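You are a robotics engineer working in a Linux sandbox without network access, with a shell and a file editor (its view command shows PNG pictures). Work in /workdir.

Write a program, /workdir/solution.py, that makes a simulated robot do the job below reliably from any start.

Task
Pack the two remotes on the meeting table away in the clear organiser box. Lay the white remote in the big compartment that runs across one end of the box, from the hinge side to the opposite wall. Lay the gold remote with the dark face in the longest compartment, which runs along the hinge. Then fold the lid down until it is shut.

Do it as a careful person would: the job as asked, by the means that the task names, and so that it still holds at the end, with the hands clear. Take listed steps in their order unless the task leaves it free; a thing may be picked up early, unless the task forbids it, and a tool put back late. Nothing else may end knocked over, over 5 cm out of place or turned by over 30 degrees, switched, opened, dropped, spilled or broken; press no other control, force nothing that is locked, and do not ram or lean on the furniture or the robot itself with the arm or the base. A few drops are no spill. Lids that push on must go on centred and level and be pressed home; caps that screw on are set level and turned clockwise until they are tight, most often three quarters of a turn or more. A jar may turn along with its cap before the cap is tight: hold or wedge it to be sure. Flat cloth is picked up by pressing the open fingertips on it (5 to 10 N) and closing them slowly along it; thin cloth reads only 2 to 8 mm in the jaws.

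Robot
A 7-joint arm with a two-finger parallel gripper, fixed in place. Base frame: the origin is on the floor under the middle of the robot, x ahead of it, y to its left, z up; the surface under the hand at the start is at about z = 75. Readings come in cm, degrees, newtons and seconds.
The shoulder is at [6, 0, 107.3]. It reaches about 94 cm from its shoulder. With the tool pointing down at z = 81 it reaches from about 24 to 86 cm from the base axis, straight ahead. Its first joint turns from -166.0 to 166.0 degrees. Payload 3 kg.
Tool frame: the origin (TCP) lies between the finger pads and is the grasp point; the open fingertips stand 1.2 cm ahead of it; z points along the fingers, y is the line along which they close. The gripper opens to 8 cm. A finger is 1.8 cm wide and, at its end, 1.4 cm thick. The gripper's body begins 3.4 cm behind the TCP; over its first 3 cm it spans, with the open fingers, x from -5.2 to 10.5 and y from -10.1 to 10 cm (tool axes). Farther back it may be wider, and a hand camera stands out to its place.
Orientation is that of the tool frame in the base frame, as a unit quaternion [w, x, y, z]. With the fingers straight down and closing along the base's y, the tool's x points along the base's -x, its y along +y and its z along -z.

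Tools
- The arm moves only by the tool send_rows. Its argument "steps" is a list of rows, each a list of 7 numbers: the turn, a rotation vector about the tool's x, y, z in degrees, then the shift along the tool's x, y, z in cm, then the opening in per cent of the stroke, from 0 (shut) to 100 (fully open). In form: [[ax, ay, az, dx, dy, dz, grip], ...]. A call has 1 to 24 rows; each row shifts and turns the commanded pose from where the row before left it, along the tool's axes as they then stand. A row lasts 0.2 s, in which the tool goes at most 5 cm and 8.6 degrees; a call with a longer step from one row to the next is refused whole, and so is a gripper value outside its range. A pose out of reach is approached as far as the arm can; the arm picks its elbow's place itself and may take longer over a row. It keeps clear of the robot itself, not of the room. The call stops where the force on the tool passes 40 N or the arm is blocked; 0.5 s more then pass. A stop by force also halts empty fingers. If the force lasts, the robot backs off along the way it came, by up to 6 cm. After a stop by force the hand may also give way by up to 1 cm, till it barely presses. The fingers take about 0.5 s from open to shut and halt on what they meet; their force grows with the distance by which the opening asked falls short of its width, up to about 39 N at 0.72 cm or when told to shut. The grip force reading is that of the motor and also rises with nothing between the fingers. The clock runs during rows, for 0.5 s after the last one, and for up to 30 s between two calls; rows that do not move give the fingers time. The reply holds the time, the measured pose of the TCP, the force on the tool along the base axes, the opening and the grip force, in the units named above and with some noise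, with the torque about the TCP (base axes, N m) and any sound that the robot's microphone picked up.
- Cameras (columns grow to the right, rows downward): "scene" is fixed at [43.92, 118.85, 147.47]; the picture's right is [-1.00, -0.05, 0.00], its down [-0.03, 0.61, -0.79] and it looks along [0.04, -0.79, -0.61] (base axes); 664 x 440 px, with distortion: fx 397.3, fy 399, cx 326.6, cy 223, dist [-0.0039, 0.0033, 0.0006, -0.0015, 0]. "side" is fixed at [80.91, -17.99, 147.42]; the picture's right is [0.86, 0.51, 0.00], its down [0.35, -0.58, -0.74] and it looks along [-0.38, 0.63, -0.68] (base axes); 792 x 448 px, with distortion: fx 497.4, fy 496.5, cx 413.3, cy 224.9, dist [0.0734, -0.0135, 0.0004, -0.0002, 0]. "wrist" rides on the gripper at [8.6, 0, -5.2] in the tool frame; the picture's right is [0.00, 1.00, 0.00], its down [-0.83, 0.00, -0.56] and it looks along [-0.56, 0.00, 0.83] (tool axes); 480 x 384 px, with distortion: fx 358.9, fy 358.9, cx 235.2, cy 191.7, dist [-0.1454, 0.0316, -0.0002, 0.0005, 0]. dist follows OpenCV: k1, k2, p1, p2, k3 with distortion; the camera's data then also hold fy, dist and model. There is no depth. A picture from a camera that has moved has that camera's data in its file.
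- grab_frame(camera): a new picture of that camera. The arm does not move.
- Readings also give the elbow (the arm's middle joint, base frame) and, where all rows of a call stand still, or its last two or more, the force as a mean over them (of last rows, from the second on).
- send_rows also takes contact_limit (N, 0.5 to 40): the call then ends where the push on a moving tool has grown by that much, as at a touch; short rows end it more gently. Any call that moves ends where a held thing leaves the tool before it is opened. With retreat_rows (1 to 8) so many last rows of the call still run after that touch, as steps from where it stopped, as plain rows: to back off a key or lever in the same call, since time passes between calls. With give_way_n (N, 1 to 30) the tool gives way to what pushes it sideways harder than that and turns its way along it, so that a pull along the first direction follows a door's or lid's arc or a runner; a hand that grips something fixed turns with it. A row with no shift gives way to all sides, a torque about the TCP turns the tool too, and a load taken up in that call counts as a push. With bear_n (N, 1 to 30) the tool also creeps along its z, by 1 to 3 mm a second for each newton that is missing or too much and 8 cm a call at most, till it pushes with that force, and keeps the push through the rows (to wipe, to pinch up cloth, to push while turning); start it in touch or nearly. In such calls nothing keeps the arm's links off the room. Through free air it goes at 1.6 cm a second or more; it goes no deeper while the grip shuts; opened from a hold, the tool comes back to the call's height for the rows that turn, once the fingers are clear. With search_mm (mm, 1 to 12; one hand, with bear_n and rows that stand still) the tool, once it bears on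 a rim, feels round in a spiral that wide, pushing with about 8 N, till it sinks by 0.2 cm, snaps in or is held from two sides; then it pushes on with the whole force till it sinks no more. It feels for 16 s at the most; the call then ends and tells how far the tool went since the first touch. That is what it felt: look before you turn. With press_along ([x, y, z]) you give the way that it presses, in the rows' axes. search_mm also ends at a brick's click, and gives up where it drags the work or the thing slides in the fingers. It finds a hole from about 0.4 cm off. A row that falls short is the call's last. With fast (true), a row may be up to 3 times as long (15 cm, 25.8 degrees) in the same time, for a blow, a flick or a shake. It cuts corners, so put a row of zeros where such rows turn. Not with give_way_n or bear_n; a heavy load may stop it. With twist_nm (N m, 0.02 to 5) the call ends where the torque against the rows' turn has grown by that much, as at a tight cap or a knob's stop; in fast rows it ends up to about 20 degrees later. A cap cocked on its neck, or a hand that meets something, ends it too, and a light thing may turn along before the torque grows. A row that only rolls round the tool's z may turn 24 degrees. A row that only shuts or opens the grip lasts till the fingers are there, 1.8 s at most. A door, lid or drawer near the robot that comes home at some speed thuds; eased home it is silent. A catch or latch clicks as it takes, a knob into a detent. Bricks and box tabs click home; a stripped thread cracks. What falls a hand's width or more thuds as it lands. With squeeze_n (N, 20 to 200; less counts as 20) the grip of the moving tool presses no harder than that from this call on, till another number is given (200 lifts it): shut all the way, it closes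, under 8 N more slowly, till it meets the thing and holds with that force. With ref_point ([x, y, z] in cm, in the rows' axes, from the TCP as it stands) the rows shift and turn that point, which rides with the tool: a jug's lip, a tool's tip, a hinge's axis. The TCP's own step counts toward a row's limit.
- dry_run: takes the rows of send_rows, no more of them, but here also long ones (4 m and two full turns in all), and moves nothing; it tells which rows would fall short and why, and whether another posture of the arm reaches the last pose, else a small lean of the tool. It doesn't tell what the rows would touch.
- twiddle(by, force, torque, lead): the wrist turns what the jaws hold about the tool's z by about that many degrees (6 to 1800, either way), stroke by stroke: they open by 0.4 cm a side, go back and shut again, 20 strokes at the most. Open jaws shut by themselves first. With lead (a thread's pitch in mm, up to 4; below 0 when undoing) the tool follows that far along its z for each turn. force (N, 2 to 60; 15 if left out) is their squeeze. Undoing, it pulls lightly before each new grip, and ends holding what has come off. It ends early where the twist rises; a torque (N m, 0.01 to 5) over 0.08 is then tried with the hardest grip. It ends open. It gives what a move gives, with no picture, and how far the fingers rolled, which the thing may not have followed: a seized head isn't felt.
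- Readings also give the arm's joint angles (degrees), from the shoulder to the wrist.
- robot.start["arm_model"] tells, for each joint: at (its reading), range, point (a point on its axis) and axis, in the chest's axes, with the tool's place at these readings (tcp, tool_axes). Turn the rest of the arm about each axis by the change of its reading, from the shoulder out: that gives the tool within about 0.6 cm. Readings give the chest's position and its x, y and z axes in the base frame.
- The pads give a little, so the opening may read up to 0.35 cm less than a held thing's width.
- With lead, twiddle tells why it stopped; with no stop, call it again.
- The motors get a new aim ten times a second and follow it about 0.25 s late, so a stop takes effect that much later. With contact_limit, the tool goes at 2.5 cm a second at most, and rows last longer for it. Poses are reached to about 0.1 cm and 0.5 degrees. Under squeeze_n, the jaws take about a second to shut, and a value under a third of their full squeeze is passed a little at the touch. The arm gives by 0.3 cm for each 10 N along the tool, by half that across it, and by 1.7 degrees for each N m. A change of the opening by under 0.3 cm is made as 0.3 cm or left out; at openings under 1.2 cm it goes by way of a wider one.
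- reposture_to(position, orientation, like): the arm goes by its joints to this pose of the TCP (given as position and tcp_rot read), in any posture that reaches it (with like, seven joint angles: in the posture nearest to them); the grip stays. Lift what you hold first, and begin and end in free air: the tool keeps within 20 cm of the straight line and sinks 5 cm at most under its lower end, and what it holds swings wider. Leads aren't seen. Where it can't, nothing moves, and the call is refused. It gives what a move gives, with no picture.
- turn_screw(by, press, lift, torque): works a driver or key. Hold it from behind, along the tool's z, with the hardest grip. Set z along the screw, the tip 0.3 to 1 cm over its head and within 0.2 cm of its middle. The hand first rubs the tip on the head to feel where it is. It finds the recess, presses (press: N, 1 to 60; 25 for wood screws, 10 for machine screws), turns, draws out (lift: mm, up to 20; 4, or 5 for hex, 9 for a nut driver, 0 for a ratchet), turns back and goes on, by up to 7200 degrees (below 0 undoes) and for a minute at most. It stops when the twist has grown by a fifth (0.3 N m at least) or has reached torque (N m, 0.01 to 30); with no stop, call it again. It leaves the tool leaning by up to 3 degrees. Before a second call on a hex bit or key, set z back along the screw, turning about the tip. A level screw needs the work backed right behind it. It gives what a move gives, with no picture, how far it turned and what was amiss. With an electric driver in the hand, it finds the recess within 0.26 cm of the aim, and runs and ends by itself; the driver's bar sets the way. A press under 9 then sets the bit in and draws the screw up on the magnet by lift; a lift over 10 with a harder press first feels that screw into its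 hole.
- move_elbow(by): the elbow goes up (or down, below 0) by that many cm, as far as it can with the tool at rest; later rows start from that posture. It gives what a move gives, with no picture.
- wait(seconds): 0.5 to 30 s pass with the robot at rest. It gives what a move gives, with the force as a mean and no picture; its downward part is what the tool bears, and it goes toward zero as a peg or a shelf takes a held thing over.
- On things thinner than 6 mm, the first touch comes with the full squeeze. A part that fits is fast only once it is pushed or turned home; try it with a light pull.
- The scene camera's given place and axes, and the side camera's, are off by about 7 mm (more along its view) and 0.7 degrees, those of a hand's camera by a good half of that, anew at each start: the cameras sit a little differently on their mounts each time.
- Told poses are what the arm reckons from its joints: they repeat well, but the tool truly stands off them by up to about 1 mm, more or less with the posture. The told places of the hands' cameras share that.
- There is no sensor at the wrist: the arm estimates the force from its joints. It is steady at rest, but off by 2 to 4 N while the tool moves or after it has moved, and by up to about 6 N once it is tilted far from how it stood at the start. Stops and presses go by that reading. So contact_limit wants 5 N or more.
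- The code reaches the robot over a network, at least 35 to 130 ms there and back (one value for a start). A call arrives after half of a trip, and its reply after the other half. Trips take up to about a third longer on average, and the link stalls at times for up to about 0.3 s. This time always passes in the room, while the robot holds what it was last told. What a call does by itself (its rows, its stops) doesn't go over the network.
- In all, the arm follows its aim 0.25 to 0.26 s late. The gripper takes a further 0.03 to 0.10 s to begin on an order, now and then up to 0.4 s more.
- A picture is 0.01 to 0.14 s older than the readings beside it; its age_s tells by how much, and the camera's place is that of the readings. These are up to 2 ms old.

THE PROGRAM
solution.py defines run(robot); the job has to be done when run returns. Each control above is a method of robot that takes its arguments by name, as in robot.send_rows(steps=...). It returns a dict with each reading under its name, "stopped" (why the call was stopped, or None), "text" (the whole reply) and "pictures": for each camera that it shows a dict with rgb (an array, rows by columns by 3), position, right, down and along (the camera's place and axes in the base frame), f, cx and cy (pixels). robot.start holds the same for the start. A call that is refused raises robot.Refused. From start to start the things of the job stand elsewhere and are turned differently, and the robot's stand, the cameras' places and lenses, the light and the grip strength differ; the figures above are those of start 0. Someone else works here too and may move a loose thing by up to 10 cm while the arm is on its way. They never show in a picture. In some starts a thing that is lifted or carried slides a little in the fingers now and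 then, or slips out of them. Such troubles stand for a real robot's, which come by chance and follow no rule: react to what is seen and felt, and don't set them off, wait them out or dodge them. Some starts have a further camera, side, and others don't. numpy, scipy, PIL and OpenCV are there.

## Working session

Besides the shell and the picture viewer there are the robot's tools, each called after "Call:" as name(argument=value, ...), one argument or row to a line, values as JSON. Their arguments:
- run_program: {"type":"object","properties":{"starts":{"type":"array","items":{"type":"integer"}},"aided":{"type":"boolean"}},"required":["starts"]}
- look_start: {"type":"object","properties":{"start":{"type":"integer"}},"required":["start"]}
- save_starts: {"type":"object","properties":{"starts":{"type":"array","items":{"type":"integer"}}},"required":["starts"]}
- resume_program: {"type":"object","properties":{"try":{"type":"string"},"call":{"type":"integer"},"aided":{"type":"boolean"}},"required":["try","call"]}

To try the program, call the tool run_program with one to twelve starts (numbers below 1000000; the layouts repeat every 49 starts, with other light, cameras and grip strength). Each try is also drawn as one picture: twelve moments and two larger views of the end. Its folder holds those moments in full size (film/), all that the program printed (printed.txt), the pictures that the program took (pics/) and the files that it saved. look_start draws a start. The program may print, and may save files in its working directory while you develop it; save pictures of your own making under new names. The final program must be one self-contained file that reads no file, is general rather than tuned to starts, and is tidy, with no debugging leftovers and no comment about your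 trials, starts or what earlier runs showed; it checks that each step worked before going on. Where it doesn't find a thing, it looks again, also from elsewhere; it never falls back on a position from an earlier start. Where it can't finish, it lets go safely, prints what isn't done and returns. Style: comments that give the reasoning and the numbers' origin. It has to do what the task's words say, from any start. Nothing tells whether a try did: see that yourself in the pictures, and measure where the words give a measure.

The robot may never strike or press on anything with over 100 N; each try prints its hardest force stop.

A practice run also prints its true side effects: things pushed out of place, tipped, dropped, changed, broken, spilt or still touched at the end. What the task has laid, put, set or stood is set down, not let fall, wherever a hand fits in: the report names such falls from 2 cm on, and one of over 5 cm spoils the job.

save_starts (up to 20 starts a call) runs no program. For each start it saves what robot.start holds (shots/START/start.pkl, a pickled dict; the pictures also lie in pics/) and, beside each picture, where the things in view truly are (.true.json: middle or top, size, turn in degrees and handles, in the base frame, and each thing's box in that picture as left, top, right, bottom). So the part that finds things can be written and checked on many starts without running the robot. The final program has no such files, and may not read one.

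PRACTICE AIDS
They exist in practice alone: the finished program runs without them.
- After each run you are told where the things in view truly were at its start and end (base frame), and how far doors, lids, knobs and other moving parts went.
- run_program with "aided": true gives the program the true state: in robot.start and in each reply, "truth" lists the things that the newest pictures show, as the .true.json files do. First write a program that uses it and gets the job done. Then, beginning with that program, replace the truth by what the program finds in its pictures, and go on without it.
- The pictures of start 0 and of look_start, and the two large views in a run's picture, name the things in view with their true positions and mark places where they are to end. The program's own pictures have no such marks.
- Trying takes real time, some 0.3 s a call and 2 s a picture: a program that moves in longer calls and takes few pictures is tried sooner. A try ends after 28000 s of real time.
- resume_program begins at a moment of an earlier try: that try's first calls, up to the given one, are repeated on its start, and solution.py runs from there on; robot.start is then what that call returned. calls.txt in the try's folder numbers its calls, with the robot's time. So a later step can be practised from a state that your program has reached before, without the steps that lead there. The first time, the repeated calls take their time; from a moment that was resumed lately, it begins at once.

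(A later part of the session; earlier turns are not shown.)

```bash
cd /workdir/dev/src; cat 00_head.py 10_shots.py 20_box.py
```

```text
"""Pack two remotes into the clear organiser box and fold its lid shut.

Lengths are in cm and angles in degrees.  The box frame has its origin on the
floor under the middle of the box, u from the front wall to the hinge, v along
the hinge towards the big compartment, and z as in the base frame.
"""
import contextlib
import itertools
from collections import namedtuple

import cv2
import numpy as np
from scipy.ndimage import minimum_filter1d
from scipy.optimize import differential_evolution, least_squares
from scipy.spatial.transform import Rotation

UP = np.array([0.0, 0.0, 1.0])
TABLE = 75.0
SHOULDER = np.array([6.0, 0.0, 107.3])


class GiveUp(Exception):
    """The job cannot be carried on safely."""


class Mishap(Exception):
    """A step went wrong in a way that a new look and a new plan may mend."""


def unit(v):
    return np.asarray(v, float) / np.linalg.norm(v, axis=-1, keepdims=True)


def turn(vector):
    """Rotation matrix of a rotation vector."""
    return Rotation.from_rotvec(vector, degrees=True).as_matrix()


def tilted(yaw, pitch, roll):
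    angles = np.stack(np.broadcast_arrays(yaw, pitch, roll), -1)
    return Rotation.from_euler("ZYX", angles, degrees=True).as_matrix()


def turn_between(a, b):
    """Rotation vector that takes the axes a to the axes b, in a's axes."""
    return Rotation.from_matrix(a.T @ b).as_rotvec(degrees=True)


def wrap(angle, span=360):
    return (angle + span / 2) % span - span / 2


def bearing(v):
    return np.degrees(np.arctan2(v[1], v[0]))


class Pose(namedtuple("Pose", "p R")):
    """A frame, or a stack of frames: the origin p and the axes as the columns of R."""

    def __call__(self, points):
        origin = self.p[:, None] if self.p.ndim > 1 else self.p
        return origin + np.asarray(points, float) @ np.swapaxes(self.R, -1, -2)

    def __matmul__(self, other):
        return Pose(self.p + (self.R @ other.p[..., None])[..., 0], self.R @ other.R)

    def local(self, points):
        return (np.asarray(points, float) - self.p) @ self.R

    def inverse(self):
        return Pose(-self.p @ self.R, self.R.T)

    def moved(self, shift):
        return Pose(self.p + shift, self.R)

    def only(self, which):
        return Pose(self.p[which], self.R[which])

    def apart(self, other):
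        """Distance and angle to another frame."""
        return np.linalg.norm(self.p - other.p), np.linalg.norm(turn_between(self.R, other.R))

    @property
    def yaw(self):
        return bearing(self.R[:, 0])


def stack(poses):
    return Pose(*map(np.array, zip(*poses)))


def level(x, y, z, yaw):
    return Pose(np.array([x, y, z], float), turn(yaw * UP))


def grid(*axes):
    return np.array(list(itertools.product(*axes)), float)
# ---------------------------------------------------------------- pictures

class Shot:
    """A picture with the camera that took it."""

    def __init__(self, picture):
        self.picture = picture
        self.told = Pose(np.array(picture["position"], float),
                         np.c_[picture["right"], picture["down"], picture["along"]])
        self.eye = self.told
        # Logarithms of the colours, so that contrasts do not depend on the light.
        self.tone = np.log(np.asarray(picture["rgb"], np.float32) + 8)
        self.light = self.tone.mean(axis=2)
        self.blueness = self.tone[..., 2] - self.tone[..., 0]

    def correct(self, fix):
        """Shift (fix[:3]) and turn (fix[3:]) the camera on its mount."""
        self.eye = self.told @ Pose(np.asarray(fix[:3], float), turn(fix[3:]))
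        return self

    def pixels(self, points):
        """Where points show in the picture; far outside it for those out of view."""
        pic, q = self.picture, self.eye.local(points)
        x, y = np.moveaxis(q[..., :2] / np.maximum(q[..., 2:], 1e-3), -1, 0)
        k1, k2, p1, p2, k3 = pic.get("dist", np.zeros(5))
        r2 = x * x + y * y
        gain = 1 + r2 * (k1 + r2 * (k2 + r2 * k3))
        col = pic["f"] * (x * gain + 2 * p1 * x * y + p2 * (r2 + 2 * x * x))
        row = pic.get("fy", pic["f"]) * (y * gain + 2 * p2 * x * y + p1 * (r2 + 2 * y * y))
        at = np.stack([col + pic["cx"], row + pic["cy"]], -1)
        return np.where((r2 < 1.6)[..., None], at, -1e3)  # beyond, the lens model folds back

    def soft_light(self, place, size):
        """The light without details finer than size at that place, which sampling would garble."""
        sigma = size * self.picture["f"] / max(np.linalg.norm(place - self.eye.p), 5)
        return cv2.GaussianBlur(self.light, (0, 0), sigma)

    def sample(self, image, points):
        """Values of image at a 2-D array of points, NaN out of view."""
        return pick(image, self.pixels(points))


def pick(image, pixels):
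    return cv2.remap(image, pixels.astype(np.float32), None, cv2.INTER_LINEAR,
                     borderValue=(np.nan,) * 4)


def sheet(xs, ys, z=0.0):
    """A level array of points."""
    return np.stack(np.meshgrid(xs, ys, [z], indexing="ij"), -1)[:, :, 0]


def smooth(image, sigma):
    """Gaussian blur that passes over NaN."""
    known = np.isfinite(image).astype(np.float32)
    total = cv2.GaussianBlur(np.nan_to_num(image), (0, 0), sigma)
    return total / np.maximum(cv2.GaussianBlur(known, (0, 0), sigma), 1e-3)


def outside(points, half, corner):
    """Signed distance of points from a rounded rectangle about the origin."""
    x, y = (np.abs(points[..., i]) - half[i] + corner for i in (0, 1))
    return beyond(x, y) - corner


def beyond(x, y):
    """Signed distance from the corner x < 0, y < 0."""
    return np.sqrt(np.maximum(x, 0) ** 2 + np.maximum(y, 0) ** 2) + np.minimum(np.maximum(x, y), 0)


def scan(area, maps, stencil, size, yaws):
    """Best score, and the yaw that gives it, of a stencil at each point of area.

    stencil(points) gives a weight array for each map; size is its radius.
    """
    step = area[1, 0, 0] - area[0, 0, 0]
    span = np.arange(-int(size / step), int(size / step) + 1) * step
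    maps = [np.nan_to_num(m).astype(np.float32) for m in maps]
    best, best_yaw = np.full(area.shape[:2], -np.inf), np.zeros(area.shape[:2])
    for yaw in yaws:
        weights = stencil(level(0, 0, 0, yaw).local(sheet(span, span)))
        score = sum(cv2.filter2D(m, -1, w.astype(np.float32), borderType=cv2.BORDER_CONSTANT)
                    for m, w in zip(maps, weights))
        best_yaw[score > best] = yaw
        best = np.maximum(best, score)
    return best, best_yaw


def peaks(area, score, yaw, count, apart):
    """The best places of a scan, as (score, pose)."""
    found, score = [], score.copy()
    for _ in range(count):
        at = np.unravel_index(score.argmax(), score.shape)
        if np.isfinite(score[at]):
            found.append((float(score[at]), level(*area[at], yaw[at])))
        score[np.linalg.norm(area - area[at], axis=-1) < apart] = -np.inf
    return found


def share(mask):
    return mask / mask.sum()
# ---------------------------------------------------------------- the box

# The box's measures, taken from calibrated pictures of it.
RIM = 80.44
FLOOR = 75.2
BOX_MIDDLE, BOX_HALF = np.array([0.25, 0, 0]), (9.45, 16.85)
DIVIDERS = [((-0.23, -16.3), (-0.23, 6.2)), ((-8.7, 6.52), (9.1, 6.52)),
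            ((-8.7, -8.29), (-0.5, -8.29)), ((-8.7, -0.37), (-0.5, -0.37))]
RINGS = list(itertools.product((-6.01, 6.53), (-13.38, 13.43)))  # moulded in the floor
RING_RADIUS, RING_TOP = 1.36, 75.34


def off_dividers(points):
    return np.min([outside(points[..., :2] - np.add(a, b) / 2, np.subtract(b, a) / 2, 0)
                   for a, b in DIVIDERS], axis=0)


def box_stencil(points):
    """Bright thin lines along rim and dividers; greyer inside than the wood around."""
    rim = outside(points - BOX_MIDDLE, BOX_HALF, 2)
    lines = sum(share(np.exp(-(d / 0.3) ** 2)) - share(np.exp(-(d / 0.9) ** 2))
                for d in (rim, off_dividers(points)))
    return lines, share(rim < -1) - share((rim > 1) & (rim < 4) & (points[..., 0] < 6))


def spot_box(shot, near=None):
    """Likely poses of the box in one picture, to about 1 cm, as (score, pose)."""
    if near is None:
        xs, ys, yaws = np.arange(-15, 105, 0.3), np.arange(-95, 95, 0.3), np.arange(-135, 135, 2.5)
    else:
        xs, ys = near.p[:2, None] + np.arange(-33, 33, 0.3)
        yaws = near.yaw + np.arange(-40, 41, 2.0)
    area = sheet(xs, ys, RIM)
    blue, grey = shot.sample(shot.tone[..., 2].copy(), area), shot.sample(shot.blueness, area)
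    lines = np.tanh((blue - smooth(blue, 2.5)) / 0.04)
    grey = np.tanh((grey - np.nanmedian(grey)) / 0.2) * 0.3
    score, yaw = scan(area, [lines, grey], box_stencil, 23, yaws)
    return [(s, Pose(p.p * [1, 1, 0], p.R)) for s, p in peaks(area, score, yaw, 3, 4)]


def box_marks():
    """Points on the box's thin bright lines, and each line's direction there."""
    points, ways = [], []
    for a, b in DIVIDERS:
        line = np.linspace([*a, RIM], [*b, RIM], int(np.linalg.norm(np.subtract(a, b)) * 2))
        points += list(line)
        ways += [unit(line[1] - line[0])] * len(line)
    for middle, angle in itertools.product(RINGS, range(0, 360, 18)):
        spoke = level(*middle, RING_TOP, angle)
        points.append(spoke([RING_RADIUS, 0, 0]))
        ways.append(spoke.R[:, 1])
    return np.array(points), np.array(ways)


def profiles(shot, image, points, ways, offsets):
    """Cuts through image across lines: pixels, unit normals and values at offsets."""
    at = shot.pixels(points)
    along = shot.pixels(points + 0.05 * ways) - at
    along /= np.linalg.norm(along, axis=1, keepdims=True) + 1e-9
    normal = along[:, ::-1] * [1, -1]
    cut = at[:, None] + offsets[:, None] * normal[:, None]
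    return at, normal, np.mean([pick(image, cut + k * along[:, None]) for k in (-1, 0, 1)], axis=0)


def ridges(shot, points, ways, reach):
    """The bright line within reach pixels of each point: found?, its pixel, its normal."""
    offsets = np.arange(-reach - 2.5, reach + 2.51, 0.25)
    at, normal, cut = profiles(shot, cv2.GaussianBlur(shot.tone[..., 2], (0, 0), 0.7), points, ways, offsets)
    left, middle, right = cut[:, :-20], cut[:, 10:-10], cut[:, 20:]
    # A line is brighter than both its sides, which the edge of a lamp's reflection is not.
    height = np.nan_to_num(middle - np.maximum(left, right))
    best = np.where(height > 0.02, middle - (left + right) / 2, 0).argmax(axis=1)
    found = height[np.arange(len(at)), best] > 0.03
    return found, at + offsets[10 + best, None] * normal, normal


def fit_box(shots, box, fix, calibrate=False):
    """Fit the box's lines to hand-camera pictures: pose, camera fix, share of lines met.

    With calibrate, and pictures from several sides, the camera's seat on its mount
    (off by about 0.4 cm and 0.4 degrees) is fitted too.  The pictures can hardly tell a turn
    of the box from a swing of the camera round it, so the seat is drawn towards the told one.
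    """
    points, ways = box_marks()

    def unpack(x):
        return level(x[0], x[1], 0, x[2]), x[3:] if calibrate else fix

    def misfit(x):
        pose, mount = unpack(x)
        return np.concatenate([((shot.correct(mount).pixels(pose(points)) - at) * normal).sum(axis=1)[found]
                               for shot, (found, at, normal) in zip(shots, seen)])

    def cost(x):
        errors = misfit(x)  # levelled off, so that lines taken for others do not pull
        return np.r_[errors / np.hypot(1, errors / (reach / 3)), 4 * x[3:]]

    x = np.r_[box.p[:2], box.yaw, fix if calibrate else []]
    for reach in (12, 8, 5, 3, 2):
        box, mount = unpack(x)
        seen = [ridges(shot.correct(mount), box(points), ways @ box.R.T, reach) for shot in shots]
        if sum(found.sum() for found, _, _ in seen) < 20:
            return box, fix, 0.0
        x = least_squares(cost, x).x
    return (*unpack(x), (np.abs(misfit(x)) < 0.8).sum() / len(points) / len(shots))
```

```bash
cd /workdir/dev/src; cat 30_remotes.py 40_room.py
```

```text
# ---------------------------------------------------------------- the remotes

# A remote's frame lies in the middle of its face: x towards the display, z out of the face.
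# face lists what is printed on it, measured in averaged close views, as
# (log brightness against the table, xs, ys, half length, half width, corner radius).
# keys is the stretch of x that carries keys, which no finger may press.
Remote = namedtuple("Remote", "name length width keys face")
THICK = 1.8
WHITE = Remote("white", 15.0, 4.9, (-4.4, 2.0), [
    (0.6, [0], [0], 7.5, 2.45, 0.8),
    (0.3, [-6.5], [0], 0.33, 1.5, 0.1),
    (-0.2, [-5.33], [1.33], 0.32, 0.32, 0),
    (0.4, [-4.0, -2.9, -1.8], [-1.27, 0, 1.27], 0.4, 0.6, 0.35),
    (0.4, [-0.5], [-0.88, 0.88], 0.42, 0.85, 0.4),
    (0.4, [1.15], [-1.5, 1.5], 0.68, 0.55, 0.5),
    (0.35, [1.15], [0], 0.78, 0.78, 0.78),
    (0.3, [4.55], [0], 1.85, 1.48, 0)])
GOLD = Remote("gold", 13.7, 4.7, (-3.8, 1.3), [
    (0.4, [0], [0], 6.85, 2.33, 0.7),
    (-0.5, [0], [0], 6.35, 1.92, 0.4),
    (-0.1, [-5.28], [0], 0.2, 1.08, 0.1),
    (0.1, [-3.41], [-0.9, 0.9], 0.34, 0.67, 0.3),
    (0.1, [-2.26, -1.31, -0.35], [-1.16, 0, 1.16], 0.3, 0.45, 0.28),
    (0.1, [0.82], [-1.16, 0, 1.16], 0.43, 0.48, 0.4),
    (-0.3, [3.83], [0], 1.77, 1.56, 0)])
# Either remote as it shows when it lies face down: the sticker with its bar code and two lines
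# of print, and the arrow on the battery cover.  The sticker then stands in for the keys.
PRINT = [(0.2, [3.75], [0], 0.45, 1.05, 0), (0.35, [2.7], [0], 0.15, 1.2, 0), (0.2, [1.8], [0], 0.2, 1.25, 0)]
BACKS = {
    "white": WHITE._replace(keys=(1.0, 4.6), face=[
        (0.55, [0], [0], 7.45, 2.4, 0.7), *PRINT, (0.35, [-4.0], [0], 0.18, 0.2, 0.1)]),
    "gold": GOLD._replace(keys=(1.0, 4.6), face=[
        (0.35, [0], [0], 6.7, 2.1, 0.5), (0.5, [2.8], [0], 1.8, 1.55, 0), *PRINT])}
# The label on the lid is found in the same way as a remote's face.
LABEL = Remote("label", 10.7, 1.2, None, [
    (0.35, [0], [0], 5.35, 0.6, 0),
    (-0.2, [-0.05], [0], 1.9, 0.38, 0),
    (0.05, [-4.05], [0], 0.85, 0.22, 0)])
LABEL_SHUT = level(-8.0, 1.2, 81.6, 90)


def outline(remote, points):
    return outside(points, (remote.length / 2, remote.width / 2), 0.6)


def draw(remote, points, step):
    image = np.zeros(points.shape[:2], np.float32)
    for tone, xs, ys, *half, corner in remote.face:
        for middle in grid(xs, ys, [0]):
            cover = np.clip(0.5 - outside(points - middle, half, corner) / step, 0, 1)
            image += cover * (tone - image)
    return image


def relief(image, step, grain):
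    """Details from grain to 0.6 cm, clipped so that glare counts no more than print."""
    detail = np.tanh((smooth(image, grain / step) - smooth(image, 0.6 / step)) / 0.12)
    return np.where(np.isfinite(image), detail, np.nan)


def spot_remote(shot, remote, area, count):
    """Likely poses of a remote lying flat in the level area, as (likeness, pose)."""
    step = area[1, 0, 0] - area[0, 0, 0]

    def stencil(points):
        edge = outline(remote, points)
        look = relief(draw(remote, points, step), step, 0.15) * (edge < 0.6)
        return look / np.abs(look).sum(), share(edge < -0.5) - share((edge > 0.5) & (edge < 2))

    grey = shot.sample(shot.blueness, area)
    maps = [relief(shot.sample(shot.light, area), step, 0.15),
            np.tanh((grey - np.nanmedian(grey)) / 0.2) * 0.3]
    score, yaw = scan(area, maps, stencil, 10, range(0, 360, 5))
    fits = [fit_remote([shot], remote, end, FLAT, (0.3, 0.15))
            for _, pose in peaks(area, score, yaw, count, 3)
            for end in (pose, pose @ level(0, 0, 0, 180))]
    return sorted(fits, key=lambda fit: -fit[0])


# The ways a remote can be off, as shifts along and turns about its own x, y, z.
FLAT = [0, 1, 5]
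GRIPPED = [0, 2, 4]
FREE = [0, 1, 2, 3, 4, 5]


def fit_remote(shots, remote, pose, free, grains=(0.3, 0.1), model=None):
    """Shift the face onto the pictures, coarse to fine: likeness (up to 1) and pose.

    The face is drawn, or else its keys are cut from model, a picture and the remote's pose
    in it; the shine on the bevels around them changes too much to be compared.
    """
    if model:
        step = 0.06
        points = sheet(np.arange(remote.keys[0] - 0.3, remote.keys[1] + 0.3, step), np.arange(-1.8, 1.8, step))
        drawing = model[0].sample(model[0].soft_light(model[1].p, 0.04), model[1](points))
        mask = np.isfinite(drawing)
    else:
        step = 0.1
        points = sheet(np.arange(-9, 9, step), np.arange(-4, 4, step))
        drawing, mask = draw(remote, points, step), outline(remote, points) < 0.4

    def placed(x):
        change = np.zeros(6)
        change[free] = x - 10  # kept off zero, so that the derivatives' relative steps are even
        return pose @ Pose(change[:3], turn(change[3:] * 8))

    def misfit(x):
        face = placed(x)(points)
        seen = np.concatenate([relief(shot.sample(light, face), step, grain)[mask]
                               for shot, light in zip(shots, lights)])
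        known = np.isfinite(seen)
        a, b = np.nan_to_num(seen), look * known
        return a / (np.linalg.norm(a) + 1e-6) - b / (np.linalg.norm(b) + 1e-6), known.mean()

    x, lights = np.full(len(free), 10.0), [shot.soft_light(pose.p, 0.04) for shot in shots]
    for grain in grains:
        look = np.tile(relief(drawing, step, grain)[mask], len(shots))
        x = least_squares(lambda x: misfit(x)[0], x, diff_step=0.003, max_nfev=12, ftol=1e-3,
                          bounds=(5, 15)).x
    error, shown = misfit(x)
    return (1 - error @ error / 2) * min(1, shown / 0.5), placed(x)


class Wood:
    """A map of where some picture shows bare table around the box."""

    def __init__(self, shots, box):
        self.box, span = box, np.arange(-60, 60, 0.5)
        area, bare = box(sheet(span, span, TABLE)), np.zeros((len(span),) * 2, bool)
        for shot in shots:
            tone = shot.sample(cv2.GaussianBlur(shot.tone, (0, 0), 1), area)
            if np.isfinite(tone[80:, 60:200]).any():
                tone -= np.nanmedian(tone[80:, 60:200], axis=(0, 1))  # mostly wood, by the box and behind it
                light = tone.mean(axis=2, keepdims=True)  # shadows change this, but not the hue
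                bare |= (np.abs(tone - light).max(axis=2) < 0.08) & (np.abs(light[..., 0]) < 0.5)
        self.bare = cv2.erode(bare.astype(np.uint8), np.ones((5, 5), np.uint8)) > 0

    def doubt(self, points):
        """The share of points that are not known to have 1 cm of bare table around them."""
        u, v = np.clip(self.box.local(points)[..., :2] * 2 + 120, 0, 239).astype(int).reshape(-1, 2).T
        return 1 - self.bare[u, v].mean()
# ---------------------------------------------------------------- clearances

HINGE = np.array([10.35, 0, 80.3])
LIP, LIP_V = 20.4, 3.6  # the lips beside the latch: how far from the hinge, and where along v
FACE = TABLE + THICK
FOLDED = 0.0
STANDING = 86.0  # the hinge's friction holds the lid only from about 84 to 89 degrees
FALLEN = 191.7  # a jolt tips it backwards, until its front edge lies on the table
DOWN = np.diag([1.0, -1.0, -1.0])  # tool pointing down, the camera towards +x
# Middle and half sizes of each remote's compartment, and the direction of its length.
BAYS = {"white": (np.array([0.25, 11.58, 0]), (9.25, 5.0), 0),
        "gold": (np.array([4.68, -5.1, 0]), (4.8, 11.5), 90)}


def lid_frame(box, angle):
    """On the hinge, x from the lid's front edge to the hinge, z out of its top."""
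    return box @ Pose(HINGE, turn([0, angle, 0]))


def lid_has_fallen(shot, box):
    """Whether both side edges of the lid show behind the box, as a step from blue-grey to wood."""
    blueness = cv2.GaussianBlur(shot.blueness, (0, 0), 1)
    within, beside = (shot.sample(blueness, lid_frame(box, FALLEN)(sheet(np.arange(-17, -2.5, 0.5), [-v, v], 0.5)))
                      for v in (16.4, 18.3))
    return (within - beside > 0.06).mean() > 0.7  # the standing lid gives at most half of that


def loop(x0, x1, y0, y1, z, step):
    """Points round a level rectangle."""
    xs, ys = (np.linspace(a, b, int(np.ceil(abs(b - a) / step)) + 1) for a, b in ((x0, x1), (y0, y1)))
    return np.r_[grid(xs, [y0, y1], [z]), grid([x0, x1], ys[1:-1], [z]).reshape(-1, 3)]


def loft(*cuts):
    """Points all over a part of the hand, given by cuts across the tool's z as
    (x from, x to, half width, distance behind the TCP).  No wall of the box fits between them."""
    cuts = np.array(cuts, float)
    between = [np.linspace(a, b, int(np.ceil(np.abs(b - a).max())) + 1)[1:] for a, b in zip(cuts, cuts[1:])]
    return np.concatenate([loop(x0, x1, -y, y, -back, 1.0) for x0, x1, y, back in np.vstack([cuts[:1], *between])])


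# The gripper's housing, a box on it, and the camera with its bracket, measured in pictures and by touch.
HOUSING = np.r_[
    loft((-1.8, 1.8, 9.2, 3.4), (-1.3, 1.3, 10.05, 4.3), (-2.3, 2.3, 9.5, 4.6), (-2.2, 2.2, 10.1, 5.6),
         (-3.2, 3.2, 9.3, 6.6), (-2.9, 2.9, 10.1, 8.6), (-3.2, 3.2, 8.2, 10.6)),
    loft((-5.2, -3, 1.8, 4.5), (-5.2, -3, 1.8, 9.3)),
    loft((3, 6, 1.7, 5)),
    loft((6.3, 6.3, 1.7, 5), (7.3, 7.3, 1.7, 3.7), (9.7, 9.7, 1.7, 5), (11.2, 11.2, 1.7, 7.3), (9, 9, 1.7, 8.8))]


def finger_points(opening):
    """The fingers, 1.4 thick at the tips, widen outwards to 2.55 at their roots."""
    zs = np.arange(1.2, -3.4, -0.35)
    thick = np.interp(-zs, [-1.2, 0.3, 2.2], [1.4, 1.45, 2.55])
    edges = [grid([-0.9, 0.9], [opening / 2, opening / 2 + t], [z]) for z, t in zip(zs, thick)]
    finger = np.concatenate(edges + [loop(-0.9, 0.9, opening / 2, opening / 2 + 1.4, 1.2, 0.5)])
    return np.r_[finger, finger * [1, -1, 1]]


def remote_points(remote):
    x, y = remote.length / 2, remote.width / 2
    return np.r_[loop(-x, x, -y, y, 0, 0.5), loop(-x, x, -y, y, -THICK, 0.5)]


def wrist(tool):
    """The wrist's middle, 20.7 behind the TCP and 8.8 aside towards the shoulder; and that way."""
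    z = tool.R[..., 2]
    back = tool.p - 20.7 * z
    inward = SHOULDER - back
    inward = unit(inward - z * (inward * z).sum(axis=-1, keepdims=True))
    return back + 8.8 * inward, inward


def heading(tool):
    """The hand's roll on the wrist: 0 with the camera towards the robot."""
    inward, x = wrist(tool)[1], tool.R[..., 0]
    sine = (np.cross(x, inward) * tool.R[..., 2]).sum(axis=-1)
    return wrap(np.degrees(np.arctan2(sine, (x * inward).sum(axis=-1))) - 45) + 45


def aimed(p, z, roll):
    """The tool at p, pointing along z, with the given heading."""
    x = turn(-z * roll) @ wrist(Pose(p, np.c_[z, z, z]))[1]
    return Pose(p, np.c_[x, np.cross(z, x), z])


def stretch(tool):
    return np.linalg.norm(wrist(tool)[0] - SHOULDER, axis=-1)


def overreach(tool):
    """Above 0 where the arm can't take a pose.  By its joint ranges the wrist gets from
    20 to 71.9 from the shoulder, and the heading from -119 to 209."""
    span = stretch(tool)
    return np.max([span - 71.4, 21 - span, (np.abs(heading(tool) - 45) - 155) / 5], axis=0)


def within_reach(tool):
    """The same pose, shifted level towards or away from the shoulder as far as needed."""
    outward = unit((tool.p - SHOULDER) * [1, 1, 0])
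    for _ in range(5):
        tool = tool.moved(outward * (np.clip(stretch(tool), 23, 71) - stretch(tool)))
    return tool


def arm_points(tool):
    """Middles of balls of radius 5.5 that cover wrist and forearm, with the elbow up."""
    joint = wrist(tool)[0]
    way = unit(SHOULDER - joint)
    span = np.clip(np.linalg.norm(SHOULDER - joint, axis=-1, keepdims=True), 20, 72)
    cosine = (span ** 2 + 39.3 ** 2 - 32.7 ** 2) / (2 * span * 39.3)  # forearm and upper arm
    forearm = way * cosine + unit(UP - way * way[:, 2:]) * np.sqrt(np.maximum(1 - cosine ** 2, 0))
    hand = tool([[0, 0, -14], [0, -4, -14], [0, 0, -18], [0, 0, -22]])
    return np.concatenate([hand, joint[:, None] + forearm[:, None] * np.c_[[0, 5, 10, 16, 22]]], axis=1)


def prism(side, z, low, high):
    """Distance from a body that spans low to high in z and whose outline is side away."""
    return beyond(side, np.maximum(z - high, low - z))


class Room:
    """What is known to stand on the table."""

    lid_top = 1.45

    def __init__(self, box, lid):
        self.box, self.lid = box, lid
        self.remotes = {}

    def with_lid(self, lid):
        room = Room(self.box, lid)
        room.remotes = self.remotes
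        return room

    def box_gap(self, points):
        q = self.box.local(points)
        side = np.minimum(np.abs(outside(q - BOX_MIDDLE, BOX_HALF, 2)) - 0.25, off_dividers(q) - 0.08)
        return prism(side, q[..., 2], 0, RIM + 0.05)

    def lid_gap(self, points):
        """The lid is a tray; a hand touches its inside 0.9 behind the plane of its edge.

        Its thin wall can pass between the hand's points, and the least push on it far from
        the hinge tips the lid; so the wall counts as nearer, by 0.6 at the front edge.
        """
        q = lid_frame(self.box, self.lid).local(points)
        side = outside(q - [-10.1, 0, 0], (9.75, 17.2), 2)
        latch = outside(q - [-20.4, 0, 0], (0.8, 2.2), 0)
        wall = prism(np.abs(side + 0.15) - 0.15, q[..., 2], 0, 1.45) + 0.03 * np.clip(q[..., 0], -20, 0)
        return np.min([prism(side, q[..., 2], 0.9, self.lid_top), prism(latch, q[..., 2], -2.2, 1), wall], axis=0)

    def remote_gap(self, points, but=None):
        gap = np.full(points.shape[:-1], np.inf)
        for remote in (WHITE, GOLD):
            if remote.name in self.remotes and not (but and but.name == remote.name):
                q = self.remotes[remote.name].local(points)
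                gap = np.minimum(gap, prism(outline(remote, q), q[..., 2], -THICK, 0))
        return gap

    def gap(self, points, but=None):
        lid_gap = self.lid_gap(points) - 0.2  # a touch would topple the lid
        return np.min([self.box_gap(points), lid_gap, self.remote_gap(points, but)], axis=0)

    def clearance(self, tools, opening, remote=None, held=None):
        """Least gap of hand, arm and a held remote for each of a stack of tool poses."""
        hand = tools(np.r_[HOUSING, finger_points(opening)])
        gaps = [self.gap(hand, remote), hand[:, :len(HOUSING), 2] - TABLE,
                self.gap(arm_points(tools), remote) - 5.7]
        if held is not None:
            load = tools(held(remote_points(remote)))
            gaps += [self.gap(load, remote), load[..., 2] - TABLE + 0.5]
        return np.concatenate(gaps, axis=1).min(axis=1)


class Bay(Room):
    """The room made solid around one compartment and behind the lid, so that a search
    for a pose in it always feels which way is out."""

    lid_top = 40

    def __init__(self, room, remote):
        super().__init__(room.box, room.lid)
        self.middle, self.half, _ = BAYS[remote.name]

    def box_gap(self, points):
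        q = self.box.local(points)
        return beyond(-outside(q - self.middle, self.half, 0.5), q[..., 2] - RIM - 0.05)
```

```bash
cd /workdir/dev/src; cat 50_plan.py 60_arm.py
```

```text
# ---------------------------------------------------------------- plans

SAFE = 0.3  # least gap: the box is known to about 0.15, the tool to 0.1
RELEASE = 0.5  # how much wider than a remote the fingers open inside the box
HIGH = 107.0  # a TCP height that passes over the standing lid, whose latch is at 102
ALOFT = 115.0  # high enough for a move by the joints, which may sag 5 cm
LIFT = 6.5  # takes a remote from the table to 1 above the box's rim
ROOMY = 1.2  # a gap that allows for cut corners in quick moves
FORK_GAP = 5.2  # keeps the upper finger 0.5 over the shut lid while the lower one is under its lip

Grip = namedtuple("Grip", "tool opening along bite blind lean")
# How the hand takes the lid: the greatest lean, the lip's v, and the camera's side.  The more
# the finger leans the less the lip slides off it, but beyond 55 the housing meets the table.
Hold = namedtuple("Hold", "lean v side")
HOLDS = [Hold(*hold) for hold in itertools.product((54, 48, 42), (LIP_V, -LIP_V), (-1, 1))]


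def blend(a, b, t):
    """A pose between two others; the hand rolls the way that its last joint allows."""
    roll = heading(a) + t * (heading(b) - heading(a))
    return aimed(a.p + t * (b.p - a.p), unit(a.R[:, 2] + t * (b.R[:, 2] - a.R[:, 2])), roll)


def fill(poses, step, swing):
    """The way through poses in steps of at most that length and about that turn."""
    way = []
    for a, b in zip(poses, poses[1:]):
        least = max(a.apart(b)[0] / step, abs(heading(b) - heading(a)) / swing, 1)
        for count in np.ceil(least * 1.3 ** np.arange(18)).astype(int):
            part = [blend(a, b, (i + 1) / count) for i in range(count)]
            if max(last.apart(pose)[1] for last, pose in zip([a] + part, part)) < 1.2 * swing:
                break
        way += part
    return way


def plan_escape(room, tool, opening, remote=None, held=None):
    """A pose with room around it, reached by a short straight move that comes no nearer to anything."""
    now = room.clearance(stack([tool]), opening, remote, held)[0]
    if now >= ROOMY:
        return tool

    def cost(end):
        steps = Pose(np.linspace(tool.p, end.p, 13)[1:], np.tile(tool.R, (12, 1, 1)))
        gaps = room.clearance(steps, opening, remote, held)
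        return 10 * max(now - gaps.min(), 0) - min(gaps[-1], ROOMY) + 0.03 * tool.apart(end)[0]

    shifts = grid([-6, -3, -0.6, 0, 3], [-3, 0, 3], [0, 1, 3, 7]) @ room.box.R.T
    return min((within_reach(tool.moved(shift)) for shift in shifts), key=cost)


def plan_route(room, start, end, *hand):
    """The lowest clear way between two poses: straight, by a point before the box, or over it."""
    def at_least(tool, z):
        return within_reach(tool.moved(UP * (z - tool.p[2]))) if tool.p[2] < z - 0.1 else tool

    first, last = plan_escape(room, start, *hand), plan_escape(room, end, *hand)
    least = min(1.0, room.clearance(stack([first, last]), *hand).min() - 0.1)
    for z in (0, max(first.p[2], last.p[2]), 90, 96, HIGH, HIGH + 6):
        a, b = at_least(first, z), at_least(last, z)
        middle = blend(a, b, 0.5)
        vias = [room.box([u, v, middle.p[2]]) for u, v in ((-10, 12), (-6, -4), (-18, 0), (-8, 27), (-20, 22))]
        vias.sort(key=lambda p: np.linalg.norm(p - middle.p))
        for via in [[]] + [[aimed(p, middle.R[:, 2], heading(middle))] for p in vias]:
            steps = stack(fill([first, a, *via, b, last], 0.7, 4))
            if (overreach(steps).max() < max(overreach(start), 0) + 0.3
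                    and room.clearance(steps, *hand).min() >= least):
                way = [start, first, a, *via, b, last, end]
                return [pose for before, pose in zip(way, way[1:]) if pose is not before]
    return None


def plan_grips(room, remote, pose, sure=False):
    """Clear grips across a remote's width that are in reach, the best first.

    A grip near an end leaves the other end free to go into the box first.  Pitching the
    tool gains reach; a slight roll or a shallow bite lifts the hand over the box's rim.
    With sure, only plain deep grips count, and only with room to spare.
    """
    end = remote.length / 2 - 1.25  # the pads just fit between here and the rounded corners
    choices = ([-1, 1], [0, -10, 10, -20, 20], [0], [1.6]) if sure else (
        [-1, -0.75, -0.5, 0, 0.5, 0.75, 1], [0, -10, 10, -20, 20, -28, 28, -35, 35],
        [0, -3, 3, -6, 6, -9, 9], [1.6, 1.35, 1.15, 0.9, 0.7])
    along, pitch, roll, depth, flip = grid(*choices, [0, 180]).T
    R = tilted(0, pitch, roll) @ tilted(flip, 0, 0) @ DOWN
    tips = (grid([-0.9, 0.9], [-remote.width / 2, remote.width / 2], [1.2]) @ np.swapaxes(R, 1, 2))[..., 2]
    p = np.c_[along * end - 0.6 * R[:, 0, 2], 0 * along, -depth - tips.min(axis=1)]
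    bite = depth - remote.width * np.abs(R[:, 2, 1])  # of the higher finger
    tools = pose @ Pose(p, R)
    blind = R[:, 0, 0] * along > 0  # the camera looks at the short end and misses a slide
    cost = (3 * (1.6 - bite) + 1 - np.abs(along) + 0.02 * np.abs(pitch) + 0.03 * np.abs(roll) + 1.5 * blind
            + 0.2 * np.maximum(overreach(tools) + 3, 0) + 0.002 * np.abs(heading(tools) - 45))
    usable = (overreach(tools) < -1.5) & ~blind if sure else (overreach(tools) < 0) & (bite > 0.45)
    usable = np.flatnonzero(usable & (stretch(tools.moved(LIFT * UP)) > 22.5))  # it must lift straight up
    housing = Pose(p, R).only(usable)(HOUSING)
    usable = usable[beyond(outline(remote, housing), housing[..., 2]).min(axis=1, initial=9) > 0.5]
    found = []
    for play, risk in ((2.0, 0), (1.1, 0.3), (RELEASE + 0.1, 1.0))[:1 if sure else 3]:
        if usable.size:
            clear = room.clearance(tools.only(usable), remote.width + play, remote) >= (1.0 if sure else 0.25)
            found += [(cost[i] + risk, Grip(tools.only(i), remote.width + play, along[i], bite[i], blind[i],
                                            pitch[i] * np.sign(along[i]))) for i in usable[clear]]
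            usable = usable[~clear]
    return [grip for _, grip in sorted(found, key=lambda entry: entry[0])]


def plan_presses(room, remote, pose):
    """Tool poses with the shut fingertips on a remote's display or logo, clear of its keys,
    and for each a cost: flat tips hold the remote best against turning."""
    end, yaw, pitch, roll = grid([-1, 1], range(0, 360, 15), range(-40, 41, 10), range(-30, 31, 10)).T
    R = tilted(yaw, pitch, roll) @ DOWN
    hand = np.r_[finger_points(0), HOUSING] @ np.swapaxes(R, 1, 2)
    low = hand[..., 2:].min(axis=1, keepdims=True)
    touching = hand[..., 2:] < low + 0.05
    p = np.outer(end, [remote.length / 2 - 1.3, 0, 0]) - (hand * touching).sum(axis=1) / touching.sum(axis=1)
    hand += p[:, None]
    first, last = remote.keys
    keys = outside(hand - [(first + last) / 2, 0, 0], ((last - first) / 2, remote.width / 2), 0)
    tools = pose @ Pose(p, R)
    usable = np.flatnonzero((beyond(keys, hand[..., 2] - 0.1).min(axis=1) > 0.5) & (overreach(tools) < 0))
    usable = usable[room.clearance(tools.only(usable), 0, remote) > SAFE]
    return tools.only(usable), (0.03 * np.abs(pitch) + 0.06 * np.abs(roll))[usable]


def plan_slide(room, remote, pose, wood):
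    """A press and a short straight drag over bare table that bring a remote to where it
    has a sure grip."""
    presses, cost = plan_presses(room, remote, pose)
    body = pose(remote_points(remote))
    least = min(room.gap(body, remote).min() - 0.1, 1.0)
    options = []
    for shift in grid(range(-26, 27, 2), range(-26, 27, 2), [0]):
        length = np.linalg.norm(shift)
        swept = body + np.linspace(0, 1, int(length / 1.5) + 2)[:, None, None] * shift
        if 0 < length < 27 and room.gap(swept, remote).min() > least:
            new = swept[outline(remote, pose.local(swept)) > 2]
            options.append((length + (150 * wood.doubt(new) if new.size else 0), length, shift))
    for _, length, shift in sorted(options, key=lambda option: option[0]):
        if not plan_grips(room, remote, pose.moved(shift), sure=True):
            continue
        # Pulled by its leading end a remote follows; pushed, it may swing round.
        rank = cost - unit((presses.p - pose.p) * [1, 1, 0]) @ shift / length
        usable = np.argsort(rank)
        for part in np.linspace(1, 0, int(length / 2) + 2):
            tools = presses.only(usable).moved(part * shift)
            if usable.size:
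                usable = usable[(overreach(tools) < 0) & (room.clearance(tools, 0, remote) > SAFE)]
        for i in usable[:4]:
            yield presses.only(i), shift


def plan_staging(room, remote, ending, wood):
    """The tool poses ending, given in the frame of the remote as they leave it, so placed that it
    lies on bare table near its compartment and has a sure grip while the lid stands."""
    u, v, yaw = grid(range(-24, 13, 3), range(-24, 43, 3), range(0, 360, 30)).T
    places = room.box @ Pose(np.c_[u, v, 0 * u + FACE], tilted(yaw, 0, 0))
    trail = 1 + 0.5 * (len(ending) > 1)  # one that is turned over trails along the table
    bodies = places(remote_points(remote) * [trail, 1, 1])
    apart = np.minimum(room.gap(bodies, remote), outside(room.box.local(bodies) - BOX_MIDDLE, BOX_HALF, 2))
    reach = np.max([overreach(places @ tool) for tool in ending], axis=0)
    cost = np.linalg.norm(np.c_[u, v] - BAYS[remote.name][0][:2], axis=1)
    for i in sorted(np.flatnonzero((reach < -2) & (apart.min(axis=1) > 2)),
                    key=lambda i: cost[i] + 150 * wood.doubt(bodies[i])):
        tools = [places.only(i) @ tool for tool in ending]
        if (room.clearance(stack(tools), remote.width + 2, remote).min() > SAFE
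                and plan_grips(room.with_lid(STANDING), remote, places.only(i), sure=True)):
            yield tools


def plan_flip(remote, held):
    """Tool poses that turn a remote end over end, in the frame of the remote as they leave it.

    It hangs just past upright, its free end on the table.  The hand sinks and draws away a third
    faster than it tips, so that it trails, cannot jam, and turns between the pads until it lies.
    The hand straightens meanwhile, to keep the camera off the table.
    """
    down_it = held.R[:, 0] * np.sign(held.R[0, 0])
    length = held.p @ down_it + remote.length / 2
    tip = np.radians(np.linspace(6, 84, 14))
    height = np.maximum(length * np.cos(tip), 1.7)  # the fingertips reach 1.35 under the TCP
    lean = np.minimum(96 - np.degrees(np.arcsin(down_it[2])), np.interp(height, [1.7, 10.5], [10, 76]))
    x = length * (1 - 1.3 * (1 - np.sin(tip))) - remote.length / 2
    return [Pose(np.array([x, 0, z - THICK]), tilted(0, lean, 0) @ DOWN) for x, z, lean in zip(x, height, lean)]


def settled(held):
    """A remote's pose in the tool's frame once the pads have squared and centred it."""
    x, y = unit(held.R[:, 0] * [1, 0, 1]), np.array([0, np.sign(held.R[1, 1]), 0])
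    return Pose(held.p * [1, 0, 1], np.c_[x, y, np.cross(x, y)])


def fall(pose):
    """How far a remote's middle sinks from this pose until it lies on the box's floor."""
    return pose.p[..., 2] - (pose.R[..., 2, 2] + 1) * THICK / 2 - FLOOR


def plan_layings(room, remote, held):
    """The lowest laying of a held remote into its compartment either way round, as (fall, tool pose).

    The fingers' roots barely fit between the walls, and the hand is too wide to stand
    upright beside the lid.  So the remote goes in aslant, its free end on the floor.
    """
    bay, body = Bay(room, remote), remote_points(remote)
    direction = BAYS[remote.name][2]
    slack = bay.half - np.roll([remote.length / 2 + 1.2, remote.width / 2], direction // 90)

    def judge(x, way):
        u, v, yaw, slope, roll = x
        R = tilted(direction + way + yaw, slope, roll)
        z = FLOOR + 0.1 - (body @ np.swapaxes(R, 1, 2))[..., 2].min(axis=1)
        laid = room.box @ Pose(bay.middle + np.c_[u, v, z], R)
        tools = laid @ held.inverse()
        gap = np.minimum(bay.clearance(tools, remote.width + RELEASE), bay.gap(laid(body)).min(axis=1) - 0.3)
        return fall(laid), np.maximum(SAFE - gap, overreach(tools) + 0.5), tools

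    def cost(x, way):
        height, lack, _ = judge(x, way)
        return height + 0.02 * np.abs(x[2]) + 0.02 * np.abs(x[4]) + 20 * np.maximum(lack, 0)

    found = []
    for way in (0, 180):
        x = differential_evolution(cost, [(-s, s) for s in slack] + [(-12, 12), (-36, 36), (-38, 38)], (way,),
                                   maxiter=80, tol=0.005, seed=0, polish=False, vectorized=True,
                                   updating="deferred").x
        height, lack, tools = judge(x[:, None], way)
        if lack[0] < 0.03 and height[0] < 4.3:
            found.append((height[0], Pose(tools.p[0], tools.R[0])))
    return found


def fork(box, angle, hold, deep, back=0.0):
    """The tool with the lid's front edge between its open fingers and a lip on the lower one.

    The lip is a ledge 0.5 wide on the lid's wall.  With deep 0 the fingertip just reaches that
    wall; more goes further in along the fingers.  back takes the lower finger off the lip.
    """
    R = box.R @ tilted(0, -min(hold.lean, 96 - angle), 0) @ tilted(90 * hold.side, 0, 0) @ DOWN
    lip = lid_frame(box, angle)([-LIP, hold.v, 0.15])
    return Pose(lip + R @ [0, (FORK_GAP / 2 - back) * hold.side, deep - 0.62], R)


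def plan_swing(box, hold, down):
    """The way from above the standing lid to before the shut one, or the reverse.

    The lid clings to the pad and the box slides very easily, so the finger keeps to the lip's
    circle.  Going down it starts deep, for the upper finger to tip the lid by its top face.
    Going up it keeps off the lid's wall, which would tip the box, and allows for the 0.4 by
    which the empty box creeps; it leaves along the fingers, so as not to drag the lid.
    """
    angles = np.r_[-3, 0, 2, 5, np.linspace(8, STANDING + (-1.5 if down else 0.7), 14)]
    depths = np.interp(angles, *(([2, 8, 50, 73], [0.05, 0.6, 0.6, 1.6]) if down else ([45, 72], [0, -0.18])))
    arc = [fork(box, angle, hold, deep) for angle, deep in zip(angles, depths)]
    way = [arc[0].moved(box.R @ [-3, 0, 1.5]), arc[0].moved(box.R @ [-1.5, 0, 0]), *arc]
    if down:
        return [fork(box, STANDING, hold, deep, back=1.8) for deep in (-5, depths[-1])] + way[::-1]
    return way + [fork(box, angles[-1], hold, deep) for deep in (-1.5, -5)]


def plan_raise(box, side, skew):
    """The way on which one finger raises a fallen lid by its edge on one side until it stands.

    The finger goes under it 6.2 from the hinge: further out only its tip fits, and much nearer it
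    would tip the box.  The skew keeps the other finger off the lid.  The hand leans more as soon as
    the table allows, so that the edge stays on the finger.  Near the top, where the lid hardly
    presses, the finger slides outwards; there its own error turns the lid least.  It goes on
    by 1, or 3.5 degrees, as the box creeps away from it and the edge rides on its thinner tip.
    """
    arc = []
    for angle in np.linspace(FALLEN, STANDING - 3.5, 23):
        lean, radius = np.interp(angle, [150, 180, FALLEN], [70, 61, 52]), np.interp(angle, [92, 112], [17, 6.2])
        R = box.R @ tilted(side * (90 + skew), lean, 0) @ tilted(180, 0, 0) @ DOWN
        edge = lid_frame(box, angle)([-radius, side * 17.2, Room.lid_top])
        deep = np.interp(angle, [130, FALLEN], [1.0, 0.35])
        arc.append(Pose(edge - R @ [0.9, side * (FORK_GAP / 2 + 1.4), -deep], R))
    outward, backward = box.R @ [0, side, 0], box.R @ [1, 0, 0]
    return [arc[0].moved(2.5 * outward + 4 * UP), arc[0].moved(2.5 * outward), *arc,
            arc[-1].moved(backward + 0.5 * outward), arc[-1].moved(2 * backward + 4 * outward)]
# ---------------------------------------------------------------- the arm

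def plain_posture(tool):
    """Rough joint angles for a tool that points down: the elbow up, the forearm not rolled."""
    return np.array([bearing(tool.p - SHOULDER), 0, 0, 110, 0, 70, -heading(tool)])


class Joints:
    """A model of the arm, to foresee how its joints will run."""

    def __init__(self, start):
        model = {name: np.array(value, float) for name, value in start["arm_model"].items()}
        chest = Pose(np.array(start["chest position"], float), np.transpose(start["chest axes"]))
        self.at, self.range = model["at"], model["range"]
        self.points, self.axes = chest(model["point"]), unit(model["axis"]) @ chest.R.T
        self.tool = chest @ Pose(model["tcp"], model["tool_axes"].T)

    def towards(self, postures, goal):
        """A step of each posture towards a tool pose by the least change, as the arm takes it."""
        link, points, axes = level(0, 0, 0, 0), [], []
        for point, axis, change in zip(self.points, self.axes, (postures - self.at).T):
            R = turn(np.outer(change, axis))
            link = link @ Pose(point - R @ point, R)
            points.append(link([point])[:, 0])
            axes.append(link.R @ axis)
        tool = link @ self.tool
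        motion = np.concatenate([np.cross(axes, tool.p - points) / 100, axes], axis=2).swapaxes(0, 1)
        miss = np.c_[(goal.p - tool.p) / 100, Rotation.from_matrix(goal.R @ tool.R.swapaxes(1, 2)).as_rotvec()]
        change = np.degrees(miss[:, None] @ np.linalg.pinv(motion))[:, 0]
        return postures + change / np.maximum(np.abs(change).max(axis=1, keepdims=True) / 15, 1)

    def margins(self, postures, way):
        """The fewest degrees to spare in any joint as the arm follows a way from each posture.
        Racing joints, as by a straight wrist, count against it."""
        margins = np.full(len(postures), np.inf)
        for pose in fill(way, 1.5, 3):
            last, postures = postures, self.towards(self.towards(postures, pose), pose)
            spare = np.minimum(postures - self.range[:, 0], self.range[:, 1] - postures).min(axis=1)
            margins = np.minimum(margins, spare - np.abs(postures - last).max(axis=1))
        return margins

    def best_start(self, way):
        """The greatest margin along a way, and the posture to start it in."""
        postures = plain_posture(way[0]) + np.outer(range(-80, 81, 8), [-0.8, 0, 1, 0, 0, 0, 0])
        for _ in range(20):
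            postures = self.towards(postures, way[0])
        margins = minimum_filter1d(self.margins(postures, way), 3)  # the arm only comes near a posture
        return margins.max(), postures[margins.argmax()]


class Arm:
    """Moves through poses given in the base frame."""

    def __init__(self, robot):
        self.robot = robot
        self.reading = robot.start
        self.joints = Joints(robot.start)
        self.order = 100.0  # the opening last asked for, in per cent
        self.from_camera = Shot(robot.start["pictures"]["wrist"]).told.inverse() @ self.tool

    @property
    def tool(self):
        w, x, y, z = self.reading["tcp_rot"]
        return Pose(np.array(self.reading["position"], float), Rotation.from_quat([x, y, z, w]).as_matrix())

    @property
    def opening(self):
        return self.reading["grip_width"]

    @property
    def twisted(self):
        """Whether the upper arm or the forearm has rolled far from the plain posture."""
        angles = self.reading["joint angles"]
        return abs(angles[2]) > 35 or abs(angles[4]) > 90

    def rows(self, way):
        return [[*map(float, np.r_[turn_between(a.R, b.R), a.local(b.p)]), self.order]
                for a, b in zip([self.tool] + way, way)]

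    def can(self, poses):
        """Whether the arm itself reaches all along the way through poses."""
        for step in (8, 12, 20, 40, 400):
            way = fill([self.tool] + poses, step, min(step * 4, 100))
            if len(way) <= 24:
                break
        try:
            return "would fall short" not in self.robot.dry_run(steps=self.rows(way[:24]))["text"]
        except self.robot.Refused:
            return False

    def margin(self, poses):
        return self.joints.margins(np.array([self.reading["joint angles"]], float), [self.tool] + poses)[0]

    def send(self, rows, **options):
        """False if the rows ended at a touch that contact_limit was waiting for."""
        self.reading = self.robot.send_rows(steps=rows, **options)
        why = self.reading["stopped"]
        if why and "as much as was asked" not in why:
            raise Mishap(why)
        return not why

    def move(self, poses, step=3.0, exact=True, **options):
        """Go through poses in rows of step cm."""
        way = fill([self.tool] + poses, step, 6.0)
        for first in range(0, len(way), 22):
            part = way[first:first + 22]
            if not self.send(self.rows(fill([self.tool, part[0]], 4, 7)[:3] + part[1:]), **options):
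                return
            miss, twist = self.tool.apart(part[-1])
            if exact and (miss > 1 or twist > 4):
                raise Mishap("the arm fell short of its way")

    def feel(self, pose, step=0.5):
        """Go slowly to a pose but stop at a touch; the distance left.

        The limit lies above the 4 N by which the force reading is off in motion.
        """
        self.move([pose], step, exact=False, contact_limit=7)
        return self.tool.apart(pose)[0]

    def drag(self, shift):
        """Shift level while bearing down with 8 N, which the reading's error cannot undo."""
        count = int(np.ceil(np.linalg.norm(shift) / 0.6))
        rows = [[0, 0, 0, 0, 0, 0, self.order]] * 4 + self.rows([self.tool.moved(shift / count)]) * count
        for first in range(0, len(rows), 24):
            self.send(rows[first:first + 24], bear_n=8, press_along=list(map(float, -self.tool.R[2])))

    def reposture(self, tool, like):
        x, y, z, w = map(float, Rotation.from_matrix(tool.R).as_quat())
        self.reading = self.robot.reposture_to(position=list(map(float, tool.p)), orientation=[w, x, y, z],
                                               like=list(map(float, like)))

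    def open(self, width, rows=1):
        self.order = float(np.clip(width / 8 * 100, 0, 100))
        self.send([[0, 0, 0, 0, 0, 0, self.order]] * rows)

    def shot(self, camera):
        return Shot(self.robot.grab_frame(camera=camera)["pictures"][camera])

    def tool_at(self, shot):
        """The tool's pose in a hand-camera picture; it may have crept since the last reading."""
        return shot.told @ self.from_camera
```

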